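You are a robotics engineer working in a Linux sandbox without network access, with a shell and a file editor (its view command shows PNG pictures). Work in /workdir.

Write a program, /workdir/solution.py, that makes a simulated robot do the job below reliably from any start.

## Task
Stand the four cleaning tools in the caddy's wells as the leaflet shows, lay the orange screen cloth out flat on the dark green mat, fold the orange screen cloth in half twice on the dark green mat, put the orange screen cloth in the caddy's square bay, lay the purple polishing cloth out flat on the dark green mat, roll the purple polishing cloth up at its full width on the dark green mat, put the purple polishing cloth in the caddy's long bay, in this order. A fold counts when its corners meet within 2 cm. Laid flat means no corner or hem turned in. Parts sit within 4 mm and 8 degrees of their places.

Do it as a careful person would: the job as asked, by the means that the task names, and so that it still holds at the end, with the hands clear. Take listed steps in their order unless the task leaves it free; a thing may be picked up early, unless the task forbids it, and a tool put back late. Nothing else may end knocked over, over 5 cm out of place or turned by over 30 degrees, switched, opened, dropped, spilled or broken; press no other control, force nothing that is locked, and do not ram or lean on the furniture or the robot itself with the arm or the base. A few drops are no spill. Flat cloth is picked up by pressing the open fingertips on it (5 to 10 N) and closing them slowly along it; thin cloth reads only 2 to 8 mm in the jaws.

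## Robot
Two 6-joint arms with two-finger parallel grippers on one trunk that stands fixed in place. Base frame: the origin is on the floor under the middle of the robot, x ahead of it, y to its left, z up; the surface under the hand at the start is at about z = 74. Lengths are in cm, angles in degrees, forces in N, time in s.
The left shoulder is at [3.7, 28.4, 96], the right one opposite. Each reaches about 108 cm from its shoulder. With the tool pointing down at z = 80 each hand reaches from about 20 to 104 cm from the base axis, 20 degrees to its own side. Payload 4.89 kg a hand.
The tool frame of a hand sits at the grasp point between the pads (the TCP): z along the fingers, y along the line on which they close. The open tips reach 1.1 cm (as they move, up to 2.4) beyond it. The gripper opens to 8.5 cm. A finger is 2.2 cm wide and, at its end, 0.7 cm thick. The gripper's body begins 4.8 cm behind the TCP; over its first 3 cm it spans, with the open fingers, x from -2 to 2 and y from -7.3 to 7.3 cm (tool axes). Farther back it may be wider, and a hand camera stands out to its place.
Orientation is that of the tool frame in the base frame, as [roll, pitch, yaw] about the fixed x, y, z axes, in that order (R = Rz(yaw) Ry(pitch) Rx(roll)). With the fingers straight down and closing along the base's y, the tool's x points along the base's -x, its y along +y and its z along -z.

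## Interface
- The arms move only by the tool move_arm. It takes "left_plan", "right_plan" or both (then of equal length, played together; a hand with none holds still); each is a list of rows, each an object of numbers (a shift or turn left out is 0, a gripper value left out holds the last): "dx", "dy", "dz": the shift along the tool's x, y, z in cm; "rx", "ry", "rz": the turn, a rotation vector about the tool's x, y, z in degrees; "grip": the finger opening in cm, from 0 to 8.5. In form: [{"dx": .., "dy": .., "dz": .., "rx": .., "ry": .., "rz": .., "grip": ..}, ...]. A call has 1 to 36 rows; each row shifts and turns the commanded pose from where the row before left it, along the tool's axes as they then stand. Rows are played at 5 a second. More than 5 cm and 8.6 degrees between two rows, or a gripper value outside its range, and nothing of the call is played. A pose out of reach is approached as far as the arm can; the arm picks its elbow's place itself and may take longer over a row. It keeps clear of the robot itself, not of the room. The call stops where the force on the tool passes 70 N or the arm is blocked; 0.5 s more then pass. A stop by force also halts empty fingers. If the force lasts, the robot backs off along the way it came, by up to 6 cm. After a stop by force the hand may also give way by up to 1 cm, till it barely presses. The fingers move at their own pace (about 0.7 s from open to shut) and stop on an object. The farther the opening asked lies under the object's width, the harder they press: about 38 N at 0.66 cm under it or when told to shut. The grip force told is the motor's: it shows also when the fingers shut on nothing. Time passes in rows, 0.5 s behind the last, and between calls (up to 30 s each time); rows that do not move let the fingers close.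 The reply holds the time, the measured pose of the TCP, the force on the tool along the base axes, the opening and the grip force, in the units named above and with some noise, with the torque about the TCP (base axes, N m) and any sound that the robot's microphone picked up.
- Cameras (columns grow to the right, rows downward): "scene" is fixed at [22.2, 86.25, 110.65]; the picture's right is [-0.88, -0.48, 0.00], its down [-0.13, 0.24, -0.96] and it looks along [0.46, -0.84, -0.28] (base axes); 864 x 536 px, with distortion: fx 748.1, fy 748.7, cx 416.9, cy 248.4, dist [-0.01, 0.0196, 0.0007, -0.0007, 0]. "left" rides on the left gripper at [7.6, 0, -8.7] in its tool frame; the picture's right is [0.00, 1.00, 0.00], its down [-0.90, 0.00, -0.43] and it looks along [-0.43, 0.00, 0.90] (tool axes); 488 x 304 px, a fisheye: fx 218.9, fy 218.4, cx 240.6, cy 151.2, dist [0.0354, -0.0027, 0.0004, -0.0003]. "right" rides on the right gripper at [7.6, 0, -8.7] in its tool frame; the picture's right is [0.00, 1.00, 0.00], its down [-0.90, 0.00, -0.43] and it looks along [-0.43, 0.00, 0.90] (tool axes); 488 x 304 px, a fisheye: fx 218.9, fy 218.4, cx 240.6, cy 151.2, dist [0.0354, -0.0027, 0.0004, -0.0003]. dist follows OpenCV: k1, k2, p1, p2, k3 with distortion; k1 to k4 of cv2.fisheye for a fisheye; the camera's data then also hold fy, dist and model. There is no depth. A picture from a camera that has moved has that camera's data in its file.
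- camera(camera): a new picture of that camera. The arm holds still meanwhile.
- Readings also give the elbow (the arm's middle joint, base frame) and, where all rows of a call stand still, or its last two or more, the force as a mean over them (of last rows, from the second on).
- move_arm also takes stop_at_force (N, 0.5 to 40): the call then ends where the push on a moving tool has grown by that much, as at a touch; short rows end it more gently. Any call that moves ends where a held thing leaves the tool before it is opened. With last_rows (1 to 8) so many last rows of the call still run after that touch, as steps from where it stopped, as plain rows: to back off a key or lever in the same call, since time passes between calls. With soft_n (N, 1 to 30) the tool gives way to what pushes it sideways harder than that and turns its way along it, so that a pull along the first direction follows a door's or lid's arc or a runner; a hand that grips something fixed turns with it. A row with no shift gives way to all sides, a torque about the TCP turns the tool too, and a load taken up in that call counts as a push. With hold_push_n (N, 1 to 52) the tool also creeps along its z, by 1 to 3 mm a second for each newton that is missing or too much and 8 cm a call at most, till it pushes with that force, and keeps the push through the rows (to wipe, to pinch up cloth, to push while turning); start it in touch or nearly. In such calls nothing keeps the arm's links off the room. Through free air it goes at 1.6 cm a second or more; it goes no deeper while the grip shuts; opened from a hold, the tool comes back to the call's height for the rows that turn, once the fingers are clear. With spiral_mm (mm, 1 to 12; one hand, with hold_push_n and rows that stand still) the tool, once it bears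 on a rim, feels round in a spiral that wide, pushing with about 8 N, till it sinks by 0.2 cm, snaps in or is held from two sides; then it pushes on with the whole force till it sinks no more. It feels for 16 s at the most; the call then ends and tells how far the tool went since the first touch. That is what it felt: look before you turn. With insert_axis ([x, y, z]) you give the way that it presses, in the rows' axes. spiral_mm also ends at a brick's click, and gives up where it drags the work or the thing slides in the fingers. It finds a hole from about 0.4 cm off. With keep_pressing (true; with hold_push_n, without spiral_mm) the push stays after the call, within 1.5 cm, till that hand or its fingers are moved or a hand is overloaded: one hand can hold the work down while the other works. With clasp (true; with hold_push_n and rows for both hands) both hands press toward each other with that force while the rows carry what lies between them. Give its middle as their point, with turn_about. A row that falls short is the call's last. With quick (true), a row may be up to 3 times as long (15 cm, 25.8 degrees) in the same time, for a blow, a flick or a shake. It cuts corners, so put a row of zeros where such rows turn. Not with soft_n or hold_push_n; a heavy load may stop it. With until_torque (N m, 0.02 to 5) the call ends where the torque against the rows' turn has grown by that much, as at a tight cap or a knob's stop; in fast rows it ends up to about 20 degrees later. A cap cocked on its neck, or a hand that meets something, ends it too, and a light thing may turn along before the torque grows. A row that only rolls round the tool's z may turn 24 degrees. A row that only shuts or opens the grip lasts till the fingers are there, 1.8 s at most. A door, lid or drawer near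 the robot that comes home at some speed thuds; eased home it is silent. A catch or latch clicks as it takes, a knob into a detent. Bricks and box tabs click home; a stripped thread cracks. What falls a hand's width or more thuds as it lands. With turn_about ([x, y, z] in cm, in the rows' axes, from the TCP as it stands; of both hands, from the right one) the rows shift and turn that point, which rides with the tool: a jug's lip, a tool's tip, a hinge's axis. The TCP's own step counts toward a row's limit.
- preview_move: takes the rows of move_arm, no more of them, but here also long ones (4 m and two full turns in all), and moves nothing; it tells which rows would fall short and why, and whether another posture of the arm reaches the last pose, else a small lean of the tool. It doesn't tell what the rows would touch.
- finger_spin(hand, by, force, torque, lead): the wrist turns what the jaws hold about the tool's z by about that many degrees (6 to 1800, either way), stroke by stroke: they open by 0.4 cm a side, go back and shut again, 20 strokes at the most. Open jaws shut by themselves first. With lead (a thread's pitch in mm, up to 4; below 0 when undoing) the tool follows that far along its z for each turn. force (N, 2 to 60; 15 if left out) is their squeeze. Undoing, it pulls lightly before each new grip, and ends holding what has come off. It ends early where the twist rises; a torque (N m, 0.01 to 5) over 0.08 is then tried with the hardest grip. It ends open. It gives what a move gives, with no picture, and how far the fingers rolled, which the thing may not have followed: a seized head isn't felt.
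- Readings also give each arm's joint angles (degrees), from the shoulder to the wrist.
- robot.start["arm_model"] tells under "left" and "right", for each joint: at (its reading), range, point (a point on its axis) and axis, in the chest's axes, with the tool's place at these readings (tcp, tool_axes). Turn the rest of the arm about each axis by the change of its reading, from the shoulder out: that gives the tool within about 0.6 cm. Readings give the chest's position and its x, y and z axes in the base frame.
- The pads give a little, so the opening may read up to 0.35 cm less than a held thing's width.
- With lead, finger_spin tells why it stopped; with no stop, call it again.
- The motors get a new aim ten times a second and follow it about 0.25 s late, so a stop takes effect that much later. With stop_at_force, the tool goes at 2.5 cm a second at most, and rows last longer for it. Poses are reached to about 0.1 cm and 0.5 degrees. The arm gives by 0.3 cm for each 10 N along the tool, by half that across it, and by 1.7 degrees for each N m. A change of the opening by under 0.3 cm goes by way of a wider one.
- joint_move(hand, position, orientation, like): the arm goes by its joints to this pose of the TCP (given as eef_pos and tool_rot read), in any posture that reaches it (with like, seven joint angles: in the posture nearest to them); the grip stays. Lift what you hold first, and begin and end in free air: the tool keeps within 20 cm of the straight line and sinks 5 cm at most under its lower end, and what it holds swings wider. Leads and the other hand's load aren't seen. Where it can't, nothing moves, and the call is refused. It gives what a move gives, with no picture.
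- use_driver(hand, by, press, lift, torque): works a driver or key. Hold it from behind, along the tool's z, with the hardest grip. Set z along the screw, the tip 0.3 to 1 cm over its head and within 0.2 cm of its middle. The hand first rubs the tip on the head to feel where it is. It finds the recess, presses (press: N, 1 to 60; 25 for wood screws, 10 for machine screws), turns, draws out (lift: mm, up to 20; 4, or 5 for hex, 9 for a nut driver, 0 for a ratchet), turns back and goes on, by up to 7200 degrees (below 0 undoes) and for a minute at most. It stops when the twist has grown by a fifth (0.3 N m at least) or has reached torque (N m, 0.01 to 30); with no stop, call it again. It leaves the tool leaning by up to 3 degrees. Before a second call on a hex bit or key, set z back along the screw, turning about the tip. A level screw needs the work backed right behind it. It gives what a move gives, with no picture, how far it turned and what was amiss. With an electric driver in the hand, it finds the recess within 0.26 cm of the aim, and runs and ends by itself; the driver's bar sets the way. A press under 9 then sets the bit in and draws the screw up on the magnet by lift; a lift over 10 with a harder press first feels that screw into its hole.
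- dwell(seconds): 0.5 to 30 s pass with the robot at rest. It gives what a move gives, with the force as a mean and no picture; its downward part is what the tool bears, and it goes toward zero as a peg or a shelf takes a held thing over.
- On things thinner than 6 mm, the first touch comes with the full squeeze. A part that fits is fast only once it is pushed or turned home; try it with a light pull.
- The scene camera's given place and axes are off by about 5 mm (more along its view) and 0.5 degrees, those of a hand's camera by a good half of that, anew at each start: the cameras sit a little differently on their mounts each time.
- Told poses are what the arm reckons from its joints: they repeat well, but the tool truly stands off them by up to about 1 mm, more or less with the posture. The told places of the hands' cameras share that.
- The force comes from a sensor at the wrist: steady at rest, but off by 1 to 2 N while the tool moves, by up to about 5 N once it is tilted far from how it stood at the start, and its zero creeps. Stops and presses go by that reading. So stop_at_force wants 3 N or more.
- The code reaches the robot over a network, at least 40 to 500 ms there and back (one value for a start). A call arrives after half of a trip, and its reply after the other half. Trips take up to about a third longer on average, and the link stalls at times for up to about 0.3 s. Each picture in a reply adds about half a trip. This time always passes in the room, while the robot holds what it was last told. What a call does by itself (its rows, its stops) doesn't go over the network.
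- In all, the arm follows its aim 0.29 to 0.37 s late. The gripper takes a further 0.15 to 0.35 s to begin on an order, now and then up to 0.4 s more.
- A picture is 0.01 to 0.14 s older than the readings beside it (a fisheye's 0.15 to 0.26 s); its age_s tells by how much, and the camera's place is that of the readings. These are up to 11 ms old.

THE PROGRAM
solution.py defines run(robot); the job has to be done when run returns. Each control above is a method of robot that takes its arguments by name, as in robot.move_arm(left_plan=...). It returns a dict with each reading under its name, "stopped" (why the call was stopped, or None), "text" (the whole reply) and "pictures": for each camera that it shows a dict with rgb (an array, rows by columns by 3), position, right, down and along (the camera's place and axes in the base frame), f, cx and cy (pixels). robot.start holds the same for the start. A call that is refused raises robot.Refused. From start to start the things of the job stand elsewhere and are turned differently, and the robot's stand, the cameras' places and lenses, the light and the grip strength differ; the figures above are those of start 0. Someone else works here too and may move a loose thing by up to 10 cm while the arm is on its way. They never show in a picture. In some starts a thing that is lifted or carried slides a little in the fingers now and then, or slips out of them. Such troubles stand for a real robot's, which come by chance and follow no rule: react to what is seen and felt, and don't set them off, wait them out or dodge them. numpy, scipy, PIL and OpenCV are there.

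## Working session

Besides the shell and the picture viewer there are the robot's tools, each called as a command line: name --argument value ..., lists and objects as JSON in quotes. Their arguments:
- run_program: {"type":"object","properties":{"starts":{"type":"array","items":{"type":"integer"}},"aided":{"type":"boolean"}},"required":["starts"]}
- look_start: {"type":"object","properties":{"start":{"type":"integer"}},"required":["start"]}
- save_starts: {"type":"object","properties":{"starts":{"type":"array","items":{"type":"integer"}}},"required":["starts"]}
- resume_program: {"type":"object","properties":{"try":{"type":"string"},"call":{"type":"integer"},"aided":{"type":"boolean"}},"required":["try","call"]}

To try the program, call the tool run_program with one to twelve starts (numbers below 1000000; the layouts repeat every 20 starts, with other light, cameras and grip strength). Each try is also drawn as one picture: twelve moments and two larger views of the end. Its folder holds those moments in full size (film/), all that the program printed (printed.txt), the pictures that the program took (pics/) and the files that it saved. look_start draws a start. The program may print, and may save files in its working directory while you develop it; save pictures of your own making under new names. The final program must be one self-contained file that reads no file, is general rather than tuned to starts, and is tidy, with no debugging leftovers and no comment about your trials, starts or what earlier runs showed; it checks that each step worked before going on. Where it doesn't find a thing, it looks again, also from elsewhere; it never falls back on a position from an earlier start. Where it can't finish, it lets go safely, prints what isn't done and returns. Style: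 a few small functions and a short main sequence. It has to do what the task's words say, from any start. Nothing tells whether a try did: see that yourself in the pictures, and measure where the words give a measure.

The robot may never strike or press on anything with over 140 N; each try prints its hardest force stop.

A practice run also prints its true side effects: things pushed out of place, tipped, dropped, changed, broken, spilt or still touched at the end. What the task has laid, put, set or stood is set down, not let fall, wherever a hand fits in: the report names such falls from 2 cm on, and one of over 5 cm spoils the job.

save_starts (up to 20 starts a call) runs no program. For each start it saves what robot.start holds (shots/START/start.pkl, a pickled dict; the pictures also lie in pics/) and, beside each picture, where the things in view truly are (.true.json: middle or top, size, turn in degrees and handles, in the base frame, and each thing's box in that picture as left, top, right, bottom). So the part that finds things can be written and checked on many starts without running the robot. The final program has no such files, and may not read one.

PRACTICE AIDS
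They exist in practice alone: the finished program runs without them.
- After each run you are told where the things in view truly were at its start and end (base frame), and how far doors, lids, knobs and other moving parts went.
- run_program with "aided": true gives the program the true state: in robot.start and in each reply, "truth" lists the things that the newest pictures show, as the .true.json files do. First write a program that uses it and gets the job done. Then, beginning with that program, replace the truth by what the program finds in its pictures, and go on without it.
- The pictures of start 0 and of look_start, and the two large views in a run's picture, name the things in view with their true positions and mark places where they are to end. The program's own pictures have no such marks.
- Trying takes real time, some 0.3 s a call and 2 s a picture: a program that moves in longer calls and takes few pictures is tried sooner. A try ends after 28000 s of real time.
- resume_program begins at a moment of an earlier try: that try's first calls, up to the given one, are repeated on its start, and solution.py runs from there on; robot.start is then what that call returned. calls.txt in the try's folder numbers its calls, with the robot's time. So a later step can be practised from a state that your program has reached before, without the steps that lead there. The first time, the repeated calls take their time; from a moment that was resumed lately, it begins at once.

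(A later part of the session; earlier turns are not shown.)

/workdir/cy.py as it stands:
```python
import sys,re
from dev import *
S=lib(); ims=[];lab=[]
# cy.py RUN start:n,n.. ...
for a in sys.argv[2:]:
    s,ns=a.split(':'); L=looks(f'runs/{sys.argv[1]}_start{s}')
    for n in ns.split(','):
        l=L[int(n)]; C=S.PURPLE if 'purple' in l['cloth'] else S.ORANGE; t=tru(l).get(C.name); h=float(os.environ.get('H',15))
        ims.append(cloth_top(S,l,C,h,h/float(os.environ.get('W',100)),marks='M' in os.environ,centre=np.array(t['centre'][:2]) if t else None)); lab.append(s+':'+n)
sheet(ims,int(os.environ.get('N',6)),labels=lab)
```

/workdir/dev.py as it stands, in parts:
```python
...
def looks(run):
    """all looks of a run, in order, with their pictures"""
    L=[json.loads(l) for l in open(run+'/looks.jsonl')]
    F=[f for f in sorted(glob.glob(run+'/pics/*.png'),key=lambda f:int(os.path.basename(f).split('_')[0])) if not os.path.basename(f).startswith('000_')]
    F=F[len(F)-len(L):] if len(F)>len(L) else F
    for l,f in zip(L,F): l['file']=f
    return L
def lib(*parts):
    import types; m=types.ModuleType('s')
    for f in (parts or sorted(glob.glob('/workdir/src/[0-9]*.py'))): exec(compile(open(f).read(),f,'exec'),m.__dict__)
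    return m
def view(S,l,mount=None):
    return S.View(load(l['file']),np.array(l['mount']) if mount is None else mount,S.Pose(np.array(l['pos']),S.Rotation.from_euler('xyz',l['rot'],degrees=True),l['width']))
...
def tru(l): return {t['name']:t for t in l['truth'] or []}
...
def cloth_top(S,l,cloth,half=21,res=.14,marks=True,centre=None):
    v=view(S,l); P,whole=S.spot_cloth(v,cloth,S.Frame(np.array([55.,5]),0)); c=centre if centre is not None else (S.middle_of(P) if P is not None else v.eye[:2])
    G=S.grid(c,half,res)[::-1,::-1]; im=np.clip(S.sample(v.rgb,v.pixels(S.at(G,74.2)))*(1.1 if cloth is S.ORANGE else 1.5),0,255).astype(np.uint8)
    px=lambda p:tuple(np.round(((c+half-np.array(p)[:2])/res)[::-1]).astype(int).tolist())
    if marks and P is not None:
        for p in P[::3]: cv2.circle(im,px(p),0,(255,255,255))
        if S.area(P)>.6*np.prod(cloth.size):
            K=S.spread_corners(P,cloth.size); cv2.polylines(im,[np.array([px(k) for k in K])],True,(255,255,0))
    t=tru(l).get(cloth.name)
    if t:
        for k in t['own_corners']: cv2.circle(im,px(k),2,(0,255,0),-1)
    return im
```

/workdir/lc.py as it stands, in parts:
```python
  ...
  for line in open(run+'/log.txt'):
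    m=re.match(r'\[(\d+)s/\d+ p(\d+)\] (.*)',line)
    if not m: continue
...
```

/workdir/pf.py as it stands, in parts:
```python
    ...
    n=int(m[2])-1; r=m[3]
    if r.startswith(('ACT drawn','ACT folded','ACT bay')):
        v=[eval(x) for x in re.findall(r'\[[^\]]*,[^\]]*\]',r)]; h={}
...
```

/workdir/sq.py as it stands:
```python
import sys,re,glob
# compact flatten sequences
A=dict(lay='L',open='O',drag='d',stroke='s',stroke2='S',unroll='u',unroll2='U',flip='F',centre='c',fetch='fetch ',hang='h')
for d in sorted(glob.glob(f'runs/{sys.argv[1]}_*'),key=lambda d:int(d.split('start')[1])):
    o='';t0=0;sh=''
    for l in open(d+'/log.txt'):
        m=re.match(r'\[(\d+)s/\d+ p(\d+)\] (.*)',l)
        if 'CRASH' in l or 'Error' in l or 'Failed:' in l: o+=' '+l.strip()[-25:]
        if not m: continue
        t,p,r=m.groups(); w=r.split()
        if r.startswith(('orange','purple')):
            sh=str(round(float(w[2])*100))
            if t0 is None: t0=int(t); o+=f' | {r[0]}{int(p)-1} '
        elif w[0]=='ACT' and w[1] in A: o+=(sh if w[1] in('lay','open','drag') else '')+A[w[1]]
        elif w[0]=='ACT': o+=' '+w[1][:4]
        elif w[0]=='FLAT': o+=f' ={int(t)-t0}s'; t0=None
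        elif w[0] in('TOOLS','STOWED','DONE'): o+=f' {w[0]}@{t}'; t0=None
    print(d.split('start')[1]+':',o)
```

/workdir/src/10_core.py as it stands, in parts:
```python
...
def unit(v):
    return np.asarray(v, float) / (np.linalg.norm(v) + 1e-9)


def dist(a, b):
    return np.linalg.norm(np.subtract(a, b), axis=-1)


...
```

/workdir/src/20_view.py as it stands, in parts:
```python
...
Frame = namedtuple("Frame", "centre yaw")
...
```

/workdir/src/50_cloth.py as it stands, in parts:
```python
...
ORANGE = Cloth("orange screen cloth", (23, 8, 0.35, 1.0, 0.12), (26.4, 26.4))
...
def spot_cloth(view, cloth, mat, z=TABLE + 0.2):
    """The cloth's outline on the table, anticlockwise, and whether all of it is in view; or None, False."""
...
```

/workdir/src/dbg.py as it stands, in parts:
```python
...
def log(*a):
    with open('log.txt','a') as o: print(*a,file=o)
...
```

```bash
cd /workdir && H=12 W=120 python3 cy.py 060 63:51,54 77:50,53 67:91,94 64:79,82 79:55,58 67:52,55 62:66,69 68:73,76 64:53,56; grep -h "SNAP felt" runs/060_start{63,77,67,64,79}/log.txt
```

```text
[438s/630 p47] SNAP felt [[64.3, 12.3, 75.2], [64.0, 13.4, 74.1], [64.7, 13.4, 74.2], [64.5, 13.4, 75.2]] 76.0 [0.0, 8.53]
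[515s/800 p53] SNAP felt [[66.5, -51.4, 75.5], [65.5, -51.6, 74.5], [66.9, -50.8, 74.5], [66.6, -50.7, 75.4]] 76.0 [8.53, 0.0]
[930s/2007 p75] SNAP felt [[64.6, 8.1, 74.7], [63.5, 5.4, 75.4], [62.8, 5.3, 76.3], [64.9, 6.7, 74.1]] 76.3 [0.0, 8.53]
[976s/2118 p78] SNAP felt [[64.1, 10.4, 74.1], [63.4, 7.9, 75.4], [63.6, 6.8, 76.2], [63.4, 8.8, 74.1]] 76.4 [0.0, 8.53]
[1329s/2698 p96] SNAP felt [[64.2, 7.4, 74.6], [63.6, 7.3, 74.9], [65.7, 6.5, 74.3], [63.0, 7.7, 74.4]] 76.3 [0.0, 8.53]
[1375s/2753 p99] SNAP felt [[63.5, 9.9, 74.1], [63.3, 9.7, 74.3], [65.2, 9.3, 74.2], [62.3, 10.1, 74.1]] 76.3 [0.0, 8.53]
[403s/554 p46] SNAP felt [[67.4, 3.4, 74.7], [67.0, 3.4, 74.8], [66.8, 2.3, 74.9], [67.1, 3.2, 74.4]] 75.8 [0.0, 8.53]
[476s/686 p52] SNAP felt [[64.9, -64.1, 75.0], [64.5, -64.2, 75.1], [65.0, -63.2, 75.5], [64.7, -63.5, 74.8]] 76.7 [8.47, 0.0]
[1333s/2555 p99] SNAP felt [[67.6, 0.4, 74.4], [66.1, 1.5, 74.5], [69.1, 4.6, 74.4], [71.9, 2.8, 74.1]] 77.0 [0.0, 8.53]
[1376s/2609 p102] SNAP felt [[67.2, 2.6, 74.5], [65.5, 3.3, 74.4], [69.4, 4.8, 74.3], [71.6, 4.7, 74.1]] 77.0 [0.0, 8.53]
[461s/612 p48] SNAP felt [[53.7, 20.7, 75.2], [53.1, 20.9, 75.1], [52.9, 20.8, 74.9], [52.9, 20.2, 74.1]] 75.8 [0.0, 8.5]
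[536s/773 p54] SNAP felt [[64.4, -26.0, 75.9], [64.6, -26.3, 75.4], [65.2, -26.0, 75.6], [63.0, -25.1, 74.5]] 76.1 [8.5, 0.0]
[1049s/2159 p87] SNAP felt [[59.6, 19.2, 74.9], [59.7, 19.1, 74.8], [60.0, 19.8, 74.6], [58.6, 18.0, 74.4]] 76.1 [0.0, 8.5]
[1121s/2314 p93] SNAP felt [[59.2, -36.6, 75.5], [59.0, -36.4, 75.1], [59.4, -37.2, 74.7], [59.6, -35.9, 75.0]] 76.6 [8.5, 0.0]
[454s/588 p49] SNAP felt [[64.6, 11.2, 75.3], [64.4, 12.6, 74.7], [65.1, 13.6, 74.5], [66.3, 12.2, 74.4]] 76.1 [0.0, 8.51]
[531s/732 p55] SNAP felt [[68.2, -49.0, 76.3], [68.1, -47.7, 75.1], [67.8, -46.9, 74.7], [68.6, -48.1, 74.9]] 76.3 [8.51, 0.0]
[900s/1661 p75] SNAP felt [[69.1, 8.6, 75.1], [69.1, 8.1, 75.0], [68.1, 8.4, 75.2], [68.4, 6.9, 74.3]] 76.4 [0.0, 8.51]
[977s/1909 p81] SNAP felt [[66.9, -49.2, 75.6], [67.9, -48.4, 75.6], [67.5, -49.0, 76.1], [68.3, -49.3, 75.3]] 77.2 [8.51, 0.0]
[495s/715 p51] SNAP felt [[44.9, 9.6, 74.7], [44.7, 9.6, 74.4], [44.9, 9.7, 74.2], [45.4, 8.1, 75.7]] 76.4 [0.0, 8.53]
[570s/881 p57] SNAP felt [[59.3, -44.1, 75.1], [59.5, -43.3, 74.7], [59.5, -43.3, 74.5], [57.9, -43.3, 76.1]] 76.1 [8.53, 0.0]
[1187s/2579 p90] SNAP felt [[65.0, 10.7, 74.6], [64.6, 10.6, 74.1], [63.3, 4.6, 76.7], [62.6, 10.4, 74.6]] 77.7 [0.0, 8.53]
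[1232s/2650 p93] SNAP felt [[65.1, 11.4, 74.1], [64.4, 10.9, 74.1], [63.9, 7.1, 76.3], [63.6, 12.1, 74.3]] 76.8 [0.0, 8.53]
```

View /workdir/v/a.png

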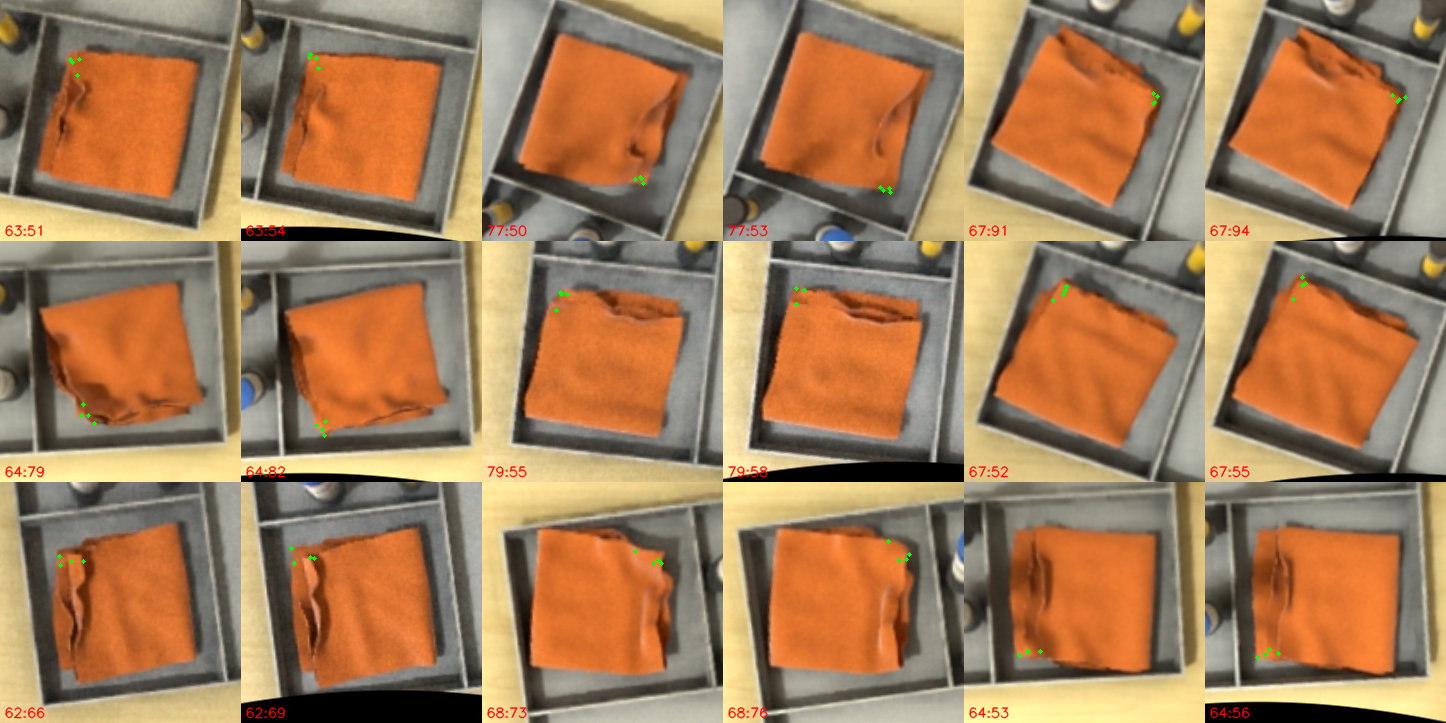

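```bash
cd /workdir; cat > pb.py <<'E'
import sys,re
from dev import *
S=lib()
out=[]
for run in sorted(glob.glob('runs/060_*')):
  L={l['n']:l for l in looks(run)}; h=[]
  for line in open(run+'/log.txt'):
    m=re.match(r'\[(\d+)s/\d+ p(\d+)\] (.*)',line)
    if not m: continue
    n=int(m[2])-1; r=m[3]
    if r.startswith(('ACT drawn','ACT folded','ACT bay')): h=[]; n0=n
    if r.startswith('FEEL'): v=eval(r[r.index('['):]); h.append([v[2],*v[4]])
    if r.startswith('FELT'):
        K=np.array(tru(L[n])[S.ORANGE.name]['own_corners']); bay=L[n]['hand']=='right'
        h=np.array(h); inward=S.unit(h[0,1:]-h[-1,1:]); res=[]
        for k in (n0,n+1):
            if k not in L or L[k]['hand']=='scene': res.append(np.nan); continue
            P,_=S.spot_cloth(view(S,L[k]),S.ORANGE,S.Frame(np.array([55.,5]),0),*([S.FLOOR+1.5 if k==n0 else S.FLOOR+.8] if bay else []))
            if P is None: res.append(np.nan); continue
            res.append(((P-h[-1,1:])@inward).min()+.9)
        d=np.sort((K[:,:2]-h[-1,1:])@inward+.9)
        out.append((bay,S.dist(K[:,None,:2],K[:,:2]).max(),run[-2:],n,np.array(res),h[:,0]-.4*bay,d))
for o in sorted(out,key=lambda o:o[:2]):
    if o[1]<3.5: print('bay' if o[0] else 'mat',round(o[1],1),*o[2:])
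E
python3 pb.py
```

```text
mat 0.9 70 47 [0.42 1.82] [0.49 0.52 0.48 0.36] [0.64 1.01 1.28 1.29]
mat 0.9 67 48 [ 0.46 -0.43] [0.44 0.46 0.42 0.32] [0.64 0.71 1.06 1.28]
mat 1.2 63 47 [ 0.33 -0.4 ] [0.4  0.43 0.39 0.27] [0.54 0.69 1.05 1.59]
mat 1.3 77 46 [ 0.15 -0.13] [0.45 0.48 0.4  0.31] [0.43 0.71 0.78 1.63]
mat 1.4 65 65 [0.66 8.91] [0.41 0.42 0.39 0.31] [0.73 0.89 0.98 1.42]
mat 1.6 68 56 [0.39 0.77] [0.46 0.38 0.33 0.21] [0.75 0.82 1.18 2.29]
mat 1.6 61 74 [ 0.46 -0.48] [0.41 0.48 0.39 0.32] [0.56 0.91 1.06 1.85]
mat 1.7 79 51 [0.46 4.24] [0.46 0.44 0.4  0.32] [0.43 0.51 0.58 1.97]
mat 1.8 68 53 [ 0.64 -0.87] [0.48 0.42 0.27 0.11] [0.98 1.13 1.33 1.9 ]
mat 1.8 66 63 [1.29 1.08] [ 0.5   0.45  0.32 -0.03] [1.54 1.54 1.55 1.94]
mat 1.8 64 75 [ 0.41 -0.29] [0.37 0.42 0.35 0.22] [0.58 0.97 1.37 2.35]
mat 1.9 68 69 [0.98 0.07] [0.41 0.36 0.32 0.26] [0.93 1.   1.21 1.33]
mat 2.3 67 87 [ 0.34 -0.12] [0.41 0.48 0.4  0.33] [0.4  1.09 1.1  2.64]
mat 2.3 62 62 [0.22 0.14] [0.44 0.48 0.43 0.34] [0.13 0.17 0.83 1.88]
mat 2.5 64 49 [0.65 2.41] [0.36 0.39 0.33 0.22] [0.48 0.69 1.82 2.31]
mat 2.7 60 56 [1.26 0.54] [0.49 0.35 0.21 0.16] [1.05 1.06 2.19 3.46]
mat 2.8 70 80 [1.07 0.74] [0.51 0.55 0.24 0.18] [0.89 1.81 2.07 2.95]
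mat 3.0 63 96 [ 0.89 -0.73] [0.44 0.39 0.28 0.09] [0.98 1.36 1.84 1.97]
mat 3.0 63 99 [0.75  nan] [0.44 0.39 0.27 0.12] [0.78 1.34 1.62 1.92]
mat 3.3 62 59 [ 0.36 -0.08] [0.47 0.38 0.3  0.26] [0.18 0.79 1.07 2.79]
mat 3.3 70 77 [1.23 0.01] [0.49 0.4  0.19 0.16] [1.4  1.78 2.39 3.73]
mat 3.3 63 75 [ 0.3  -0.64] [0.91 0.24 0.22 0.17] [0.44 1.27 3.18 3.72]
mat 3.4 60 59 [1.15 1.23] [0.45 0.37 0.28 0.15] [0.93 1.16 1.27 3.27]
bay 1.1 77 52 [2.08 1.07] [0.55 0.5  0.33 0.22] [1.06 1.46 1.55 1.95]
bay 1.3 67 93 [1.88 1.29] [0.5  0.48 0.32 0.17] [1.22 1.85 2.1  2.4 ]
bay 1.4 64 81 [2.88 1.25] [0.59 0.51 0.26 0.01] [1.32 1.66 1.69 2.51]
bay 1.6 79 57 [2.34 1.46] [0.45 0.42 0.29 1.99] [1.22 1.22 1.88 2.47]
bay 1.6 63 53 [1.77 1.36] [0.5  0.44 0.23 0.1 ] [1.33 1.52 2.   2.93]
bay 2.1 64 55 [2.   1.59] [0.46 0.38 0.21 0.  ] [1.58 2.38 3.01 3.41]
bay 2.4 67 54 [1.9  1.09] [0.49 0.5  0.39 0.15] [1.14 1.81 1.88 2.82]
bay 2.5 62 68 [2.03 1.01] [0.5  0.42 0.2  0.1 ] [0.62 1.67 2.7  3.09]
bay 2.5 68 75 [2.03 1.19] [0.53 0.34 0.12 0.  ] [1.45 2.02 2.05 2.59]
```

```bash
cd /workdir && cat src/50_cloth.py
```

```text
# ---------------------------------------------------------------- seeing cloth

Cloth = namedtuple("Cloth", "name colour size")
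ORANGE = Cloth("orange screen cloth", (23, 8, 0.35, 1.0, 0.12), (26.4, 26.4))
PURPLE = Cloth("purple polishing cloth", (272, 45, 0.15, 1.0, 0.03), (35.4, 24.4))
CAMERA = np.array([7.6, 0.0, -8.7])      # a hand camera's place in its tool frame
MAT_HALF = 19.5
BRINK = 21.5                 # from the mat's middle to the table's near edge
STEP = 0.25                  # the spacing of an outline's points
ROUND = np.array([(1, -1), (1, 1), (-1, 1), (-1, -1)])        # a rectangle's corners, anticlockwise


def area(points):
    return cv2.contourArea(np.asarray(points, np.float32), True)


def middle_of(points):
    return (points.min(0) + points.max(0)) / 2


def gaps(points, places):
    return dist(np.asarray(places)[..., None, :], points).min(-1)


def nearest(points, places):
    return points[dist(np.asarray(places)[..., None, :], points).argmin(-1)]


def sides_of(corners):
    return np.stack([corners, np.roll(corners, -1, 0)], 1)


def outward(side):
    return turned(unit(side[1] - side[0]), -90)


def table_top(view, mat):
    """Where the picture shows the table and what lies on it. The caddy may hide the table's right end."""
    seen = np.vstack([view.patch(largest(grown(grown(wooden(view) | green(view), 2), -4))),
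                      mat.centre + [[-15, 6 - TO_WALL], [20, 6 - TO_WALL]], placed(mat, ROUND * MAT_HALF)])
    hull = cv2.convexHull(np.clip(seen, mat.centre - [BRINK + 1, TO_WALL - 1], mat.centre + [45, 53]).astype(np.float32))[:, 0]
    border = np.linspace(hull, np.roll(hull, -1, 0), 30, axis=1).reshape(-1, 2)
    return cv2.fillPoly(np.zeros(view.free.shape, np.uint8), [view.pixels(at(border, TABLE)).astype(np.int32)], 1) > 0


def spot_cloth(view, cloth, mat, z=TABLE + 0.2):
    """The cloth's outline on the table, anticlockwise, and whether all of it is in view; or None, False."""
    mask = view.colour(*cloth.colour) & table_top(view, mat)
    mask = ndimage.binary_fill_holes(mask & grown(largest(grown(grown(mask, 1), -3)), 9))
    if mask.sum() < 150:
        return None, False
    fine = cv2.resize(cv2.GaussianBlur(mask.astype(np.float32), (0, 0), 0.6), None, fx=3, fy=3) > 0.5
    contours, _ = cv2.findContours(fine.astype(np.uint8), cv2.RETR_EXTERNAL, cv2.CHAIN_APPROX_NONE)
    points = view.on_plane((max(contours, key=cv2.contourArea)[:, 0] - 1) / 3, z)
    points = ndimage.gaussian_filter1d(points if area(points) > 0 else points[::-1], 2, 0, mode="wrap")
    way = np.cumsum(dist(points, np.roll(points, 1, 0)))
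    even = np.stack([np.interp(np.arange(0, way[-1], STEP), way, c, period=way[-1]) for c in points.T], 1)
    whole = not (grown(mask, 2) & ~view.free).any() and not mask[:2].any()
    return even, whole


def look_down(rig, hand, place, distance=45.0):
    """A view with a place on the table in the middle of what the fingers leave free."""
    for lean in range(0, 40, 3):
        rot = facing(0, 4 - lean)
        pos = at(place, TABLE) - rot.apply(CAMERA + distance * unit([-0.18, 0, 1]))
        if spare_reach(hand, pos, rot) > 1:
            break
    return look_from(rig, hand, pos, pos[2] - TABLE, 0, 4 - lean)


def park(rig, hand, mat):
    """Takes a hand out of the other one's way."""
    if dist(rig.pos(hand), resting(hand, mat).pos) > 3:
        travel(rig, {hand: resting(hand, mat)})


def shed(rig, mat):
    """Works each hand's fingers low over the mat, in case cloth clings to them."""
    for hand, other in permutations(HANDS):
        park(rig, other, mat)
        travel(rig, {hand: reachable(hand, at(mat.centre, TABLE + 9), facing())}, TABLE + 35)
        rig.move({hand: [Pose(grip=opening) for opening in (6, 4, 2, 2, 2, 4, 6, 6)]})


def find_cloth(rig, cloth, mat, near):
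    """The outline of the whole cloth, seen from above it."""
    rig.cloth = cloth.name  #DEV
    for count, place in enumerate([near, *(mat.centre + shift for shift in ((0, 0), (5, 32), (0, -35)))] * 2):
        if count == 4:
            shed(rig, mat)
        for distance in cloth.size[0] + np.array([11, 11, 19]):
            hand, other = HANDS if place[1] > mat.centre[1] - 20 else HANDS[::-1]
            park(rig, other, mat)
            points, whole = spot_cloth(look_down(rig, hand, place, distance), cloth, mat)
            if points is None or not 60 < area(points) < 1.3 * np.prod(cloth.size):
                break
            if whole and dist(middle_of(points), place) < 12:
                return points
            place = middle_of(points)
    raise Failed(f"the {cloth.name} was not found")


def spread_corners(points, size, suspect=(0, 0)):
    """Where a sheet's corners would lie if all that is turned in were opened out; in doubt, towards suspect."""
    def fit(frame):
        outside = (abs(within(frame, points)) - half).max(1)
        return np.sum(np.exp(-(outside / 0.5) ** 2) - np.clip(outside - 0.6, 0, 2)) + 8 * frame.centre @ suspect

    half, frames = np.divide(size, 2), []
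    for yaw in np.arange(-45, 135, 0.75):
        local = turned(points, -yaw)
        low, high = np.percentile(local, [3, 97], axis=0)
        slack = half - (high - low) / 2
        frames += [Frame(turned((low + high) / 2 + slack * shift, yaw), yaw) for shift in grid((0, 0), 1, 1).reshape(-1, 2)]
    return placed(max(frames, key=fit), ROUND * half)


def sharp_corner(points, near):
    """Where the outline's two edges beside a corner would meet."""
    ring = np.roll(points, -np.argmin(dist(points, near)), 0)
    edges = ring[12:32], ring[-32:-12]
    normals = [outward((edge[:4].mean(0), edge[-4:].mean(0))) for edge in edges]
    return near + np.linalg.lstsq(normals, [n @ (edge.mean(0) - near) for n, edge in zip(normals, edges)], rcond=0.5)[0]


def worst_flaw(points, corners):
    """Where the outline falls most short of the flat cloth's (a place, or several along a hem), by how much, and the way out."""
    border = np.linspace(corners, np.roll(corners, -1, 0), 6, endpoint=False, axis=1).reshape(-1, 2)
    short = np.array([-cv2.pointPolygonTest(points.astype(np.float32), tuple(p), True) - 0.4 for p in border])
    hem_short = np.sort(short.reshape(4, 6)[:, 1:])[:, 1]
    short[::6] = np.maximum(short[::6], gaps(points, [sharp_corner(points, c) for c in corners]))
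    k, hem = np.argmax(short), np.argmax(hem_short)
    if hem_short[hem] > max(0.7, short[k] / 3):
        return nearest(points, border[6 * hem + 1:6 * hem + 6]), max(hem_short[hem] + 0.8, short[k]), outward(sides_of(corners)[hem])
    return nearest(points, border[[k]]), short[k], unit(outward(border[[k - 1, k]]) + outward(border[[k, k - 23]]))


def bends(points, reach):
    """How sharply the outline turns at each point, over some reach either way."""
    ahead, behind = (np.roll(points, k * int(reach / STEP), 0) for k in (-1, 1))
    return wrap(bearing((ahead - points).T) - bearing((points - behind).T))


def hems(points, size):
    """The outline's straight stretches from corner to corner: how much like a whole hem each is, its ends, their bends."""
    tight, wide = bends(points, 1.5), bends(points, 5)
    corners = np.flatnonzero((tight + wide == ndimage.maximum_filter1d(tight + wide, 13, mode="wrap")) & (tight + wide > 50))
    for pair in map(list, permutations(corners, 2)):
        ends, span = points[pair], dist(*points[pair])
        inset = (ends[0] - np.roll(points, -pair[0], 0)) @ outward(ends)
        crooked = abs(inset[:(pair[1] - pair[0]) % len(points)]).max()
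        if 17.5 < span < size[0] + 2.5 and crooked < 3.5:
            cornered = np.sum(1.4 * np.exp(-((wide[pair] - 90) / 22) ** 2) + np.minimum(tight[pair], 80) / 60)
            misfit = min(abs(span - np.array(size)))
            yield cornered + min(inset.max(), 22) / 8 - 0.3 * crooked - 0.2 * misfit, ends, wide[pair]
```

```bash
cd /workdir && cat lc.py; python3 lc.py 060 FELT | head -60; python3 sq.py 060
```

```text
import sys,re
from dev import *
S=lib()
# lc.py RUN tags: per cycle corner offsets by layer in the packet's frame (x towards crease 1, y towards loose side)
f=lambda v:'('+','.join(f'{x:.1f}' for x in v)+')'
for run in sorted(glob.glob(f'runs/{sys.argv[1]}_*'),key=lambda d:int(d.split('start')[1])):
  L={l['n']:l for l in looks(run)}; var='';pin=''; order=None
  for line in open(run+'/log.txt'):
    m=re.match(r'\[(\d+)s/\d+ p(\d+)\] (.*)',line)
    if not m: continue
    n=int(m[2])-1; r=m[3]
    if r.startswith('VAR'): var=eval(r[4:])
    if r.startswith('pinched'): pin=r[8:].split('] ')[0]+']'
    if r.startswith('AHEAD'): ahead=float(r[6:])
    t=tru(L[n]).get(S.ORANGE.name) if n in L and L[n]['cloth']==S.ORANGE.name else None
    if not t: continue
    K=np.array(t['own_corners'])
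    if r.startswith('FLAT'): F=K; order=None
    tag=(r.split()+[''])[1] if r.startswith(('ACT','SNAP')) else 'FELT' if r.startswith('FELT') else ''
    if tag=='folded' and order is None:
        fw=np.sign(t['centre'][0]-K[:,0].mean()); order=[int(np.argmax((F-F.mean(0))[:,:2]@(np.array(d)*[fw,1]))) for d in ((1,1),(-1,1),(-1,-1),(1,-1))]
        G=F[order]; head=f"{run[-2:]} in{var['inset']} diag {S.dist(G[1],G[3])-S.dist(G[0],G[2]):.1f}"
    if tag in sys.argv[2].split(','):
        K=K[order]; sp=f"{S.dist(K[:,None,:2],K[:,:2]).max():.1f}/{S.dist(K[:,None],K).max():.1f}"; ex=r[11:].split(']')[0] if tag=='FELT' else pin
        if S.dist(K[0],K[3])>22 and S.dist(K[1],K[2])>22: print(head,n,'L',f((K[1]-K[0])*[fw,1,1]),'R',f((K[2]-K[3])*[fw,1,1]))
        elif tag in('folded',) or L[n]['hand']=='left': print('  ',n,tag[:4],*[f((K[i]-K[0])*[fw,1,1]) for i in (1,2,3)],sp,ex)
        else:
            cad=S.Frame(*pickle.load(open(run+'/state.pkl','rb'))[2]); mid=S.placed(cad,S.SQUARE_BAY.middle)
            K=np.c_[S.turned(K[:,:2]-mid,-ahead+S.bearing([-fw,1]))*[fw,1],K[:,2]-74.4]
            print('      ',n,tag[:4],f(K[0]),'|',*[f(K[i]-K[0]) for i in (1,2,3)],sp,ex,var.get('inner') if tag=='bay' and var else '')
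   56 FELT (1.2,1.2,0.0) (2.6,-0.8,0.3) (0.7,-0.9,0.6) 2.7/2.7 3.9
   59 FELT (1.9,1.8,-0.2) (3.4,0.0,0.1) (0.8,0.5,0.4) 3.4/3.4 3.36
   75 FELT (0.9,1.2,0.0) (2.3,-3.0,0.7) (1.3,-0.9,1.0) 4.4/4.5 3.45
   78 FELT (1.2,3.7,0.0) (2.0,-0.4,0.8) (1.1,2.0,1.4) 4.2/4.3 3.18
   55 FELT (-0.6,-1.1,0.4) (2.9,-0.2,0.3) (-0.5,-1.9,1.1) 3.8/3.9 3.54
   58 FELT (-0.2,-0.2,0.4) (3.4,0.7,0.0) (-0.1,0.0,0.6) 3.7/3.7 2.64
   74 FELT (-0.2,0.3,0.2) (0.2,0.0,1.4) (0.1,-1.3,0.8) 1.6/1.7 1.74
       80 FELT (0.3,-3.6,0.4) | (-6.3,9.5,-0.3) (-6.2,9.5,1.0) (-6.8,8.4,0.7) 11.4/11.4 3.41 
   59 FELT (-0.1,0.7,0.7) (0.2,-0.2,1.1) (-0.0,-2.6,2.0) 3.3/3.5 2.96
   62 FELT (0.2,1.0,0.6) (0.7,1.3,0.7) (0.4,-1.0,1.9) 2.3/2.6 1.74
       68 FELT (-5.4,4.6,0.1) | (-1.1,1.8,0.2) (0.4,1.7,0.5) (0.2,-0.4,2.1) 2.5/3.1 4.22 
   47 FELT (-0.7,0.0,0.1) (-0.5,0.0,1.1) (-0.3,-1.1,1.1) 1.2/1.6 1.88
       53 FELT (-4.9,5.2,0.1) | (-1.2,1.0,0.0) (-0.9,1.1,0.9) (-0.9,0.4,1.0) 1.6/1.7 4.08 
   75 FELT (0.3,1.4,0.6) (1.4,-1.3,1.3) (2.1,-1.4,2.2) 3.3/3.7 3.81
   78 FELT (-0.7,1.6,0.0) (-0.0,-0.9,1.3) (-0.2,-2.0,2.1) 3.6/4.2 4.08
   96 FELT (2.7,1.2,0.1) (1.5,0.9,0.3) (2.1,0.8,0.6) 3.0/3.0 3.55
   99 FELT (2.9,0.8,-0.1) (1.7,0.6,-0.1) (1.9,0.4,0.1) 3.0/3.0 3.46
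   49 FELT (-1.2,1.4,0.1) (-1.9,0.4,0.3) (-1.7,-1.0,0.9) 2.5/2.6 2.38
       55 FELT (-5.6,5.8,0.5) | (-0.7,1.2,-0.2) (-0.5,0.4,0.2) (-0.4,-0.9,1.4) 2.1/2.7 4.45 
   75 FELT (-0.7,1.7,0.8) (-0.7,1.2,0.7) (0.3,1.5,0.9) 1.8/2.0 2.28
       81 FELT (-4.6,6.0,0.9) | (-0.2,1.4,0.3) (-0.9,0.4,0.3) (-0.3,0.8,0.8) 1.4/1.4 4.36 
   48 FELT (-0.2,1.1,0.8) (-0.3,-0.8,0.5) (-0.4,-3.6,2.5) 4.7/5.0 3.59
   51 FELT (-0.1,1.2,0.1) (-0.6,-0.2,0.5) (-0.8,-2.3,2.3) 3.6/4.2 3.63
   65 FELT (-0.2,0.8,0.2) (-1.0,-0.3,0.9) (-0.6,0.0,0.9) 1.4/1.5 1.79
   60 FELT (-0.1,-0.2,0.1) (0.3,0.0,0.3) (1.9,-4.6,2.3) 5.0/5.5 2.65
   63 FELT (-0.2,-0.2,0.1) (-0.2,-0.2,0.3) (1.3,0.8,0.2) 1.8/1.8 4.26
   82 FELT (-0.7,1.2,0.0) (2.4,1.2,0.9) (3.0,-0.3,0.9) 4.0/4.1 3.68
   85 FELT (-0.6,1.3,0.0) (2.1,2.4,0.4) (3.2,2.1,0.4) 3.9/3.9 4.89
   48 FELT (0.0,0.6,0.8) (0.2,0.7,1.0) (0.8,0.5,1.1) 0.9/1.4 1.88
       54 FELT (-6.0,5.0,0.1) | (0.2,2.4,1.1) (0.6,1.9,0.9) (0.4,1.6,1.4) 2.4/2.6 3.14 
   87 FELT (-1.4,1.8,0.2) (-1.1,1.1,0.4) (-1.0,1.2,0.5) 2.3/2.3 1.66
       93 FELT (-5.3,5.3,0.6) | (-1.3,0.2,-0.3) (-0.7,-0.4,0.1) (-0.8,-0.2,0.5) 1.3/1.3 3.36 
   53 FELT (-0.0,1.1,0.4) (-1.0,0.3,0.0) (-1.1,-0.3,0.3) 1.8/1.8 3.86
   56 FELT (-0.1,1.4,-0.2) (-1.3,0.9,-0.2) (-1.3,0.8,0.2) 1.6/1.6 2.96
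   69 FELT (1.0,1.6,-0.2) (0.9,1.4,0.1) (1.1,1.3,0.2) 1.9/1.9 2.33
       75 FELT (-6.7,4.9,0.8) | (2.0,1.5,-0.1) (2.0,0.8,0.1) (1.6,1.9,0.4) 2.5/2.5 5.03 
   96 FELT (0.3,4.0,0.0) (0.5,0.5,0.6) (0.7,2.5,1.3) 4.0/4.0 5.21
   99 FELT (0.6,4.7,0.0) (0.4,2.0,0.7) (1.0,3.5,0.8) 4.7/4.7 4.63
   47 FELT (-0.3,0.6,0.5) (-0.4,0.0,0.9) (-0.3,-0.3,1.1) 0.9/1.2 1.79
   77 FELT (-0.2,-1.0,0.6) (1.0,1.4,0.5) (0.8,-1.9,1.7) 3.3/3.5 3.99
   80 FELT (-0.3,-0.6,0.5) (0.8,1.9,0.2) (0.7,-0.9,1.6) 2.8/3.1 3.68
   46 FELT (-0.3,0.2,0.3) (0.1,0.2,0.4) (0.3,-0.9,0.5) 1.3/1.3 2.11
       52 FELT (-5.4,5.6,0.4) | (0.4,0.5,0.2) (0.1,0.7,0.3) (0.2,-0.4,0.7) 1.1/1.2 3.09 
   99 FELT (2.8,1.8,0.3) (5.8,-1.3,0.4) (4.3,-2.4,0.3) 5.9/6.0 4.62
   102 FELT (2.2,0.1,0.2) (6.1,-1.4,0.3) (4.4,-2.1,0.4) 6.3/6.3 4.13
   51 FELT (-0.2,-0.1,0.2) (0.0,-0.1,0.5) (0.5,-1.6,1.5) 1.7/2.2 2.15
       57 FELT (-6.5,6.9,0.1) | (0.0,0.0,0.2) (0.8,-0.1,0.6) (0.2,-1.6,1.6) 1.6/2.3 2.69 
   90 FELT (-0.4,0.1,0.5) (2.0,-0.2,0.5) (1.3,-6.0,2.6) 6.3/6.7 3.41
   93 FELT (-0.7,0.5,0.0) (0.8,1.2,0.2) (0.5,-3.8,2.2) 5.0/5.4 2.87
60:  TOOLS@223 | o35 26Ohh35Ohh45L79L95ds =350s fold fold draw | o61 26Oh49L74L89d =196s fold fold draw | o79 26Ohhh43L83L  cloth would not lie flat
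61:  TOOLS@221 | o39 17Ohh50L75L93ds =225s fold fold draw | o59 28Ohh47L69L98d =225s fold fold bay | o82 fetch 20Ohh19Ohh49L89d  cloth would not lie flat
62:  TOOLS@249 | o45 31Oh50L53L92ds =207s fold fold draw bay | o70 fetch 22Ohhh42L45L48L46Oh27Ohhh45L54L  cloth would not lie flat
63:  TOOLS@193 | o35 20Ohh51L =156s fold fold bay | o55 fetch 23Ohhh45L82L94dss =323s fold fold draw | o79 27Ohhh53L82L96d =266s fold fold draw  cloth would not lie flat
64:  TOOLS@190 | o35 27Oh48L93ds =172s fold fold bay | o57 fetch 25Ohh42L69L90dss =272s fold fold bay | o83 fetch 23Ohh33Ohh35L  cloth would not lie flat
65:  TOOLS@199 | o35 26Oh47L50L93d =172s fold fold draw | o52 25Oh40L89dss =177s fold fold bay | o71 fetch 20Ohh35L54L79L73Ohh  cloth would not lie flat
66:  TOOLS@173 | o35 23Ohhh48L44L46L81L87ds =368s fold fold draw | o64 26Oh51L88dssu =219s fold fold draw | o86 29Ohhh38L47L51L  cloth would not lie flat
67:  TOOLS@204 | o35 32Oh47L98dss =163s fold fold bay | o56 fetch 21Ohhh34Ohh49L72L91dssu =423s fold fold bay | o95 fetch 20Ohhh  cloth would not lie flat
68:  TOOLS@178 | o35 22Oh45L66L91dSS93L97d =260s fold fold draw | o57 27Oh44L98d =135s fold fold bay | o77 fetch 20Ohhh49L93dssu =272s fold fold draw  cloth would not lie flat
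70:  TOOLS@204 | o35 25Ohh49L =155s fold fold bay | o53 fetch 22Ohhh54L89dssusF91dS =408s fold fold draw | o81 27Ohhh50L  cloth would not lie flat
77:  TOOLS@168 | o35 28Oh48L89d =147s fold fold bay | o54 fetch 21Ohhh31Oh20Ohhh32Ohh58L81L88dssusF89dSsu =764s fold fold draw  cloth would not lie flat
79:  TOOLS@181 | o35 32Ohh47L96ds =221s fold fold bay | o59 fetch 19Ohhh41L39L36L38Ohh47L45L82L =526s fold fold draw | o95 26Ohh  cloth would not lie flat
```

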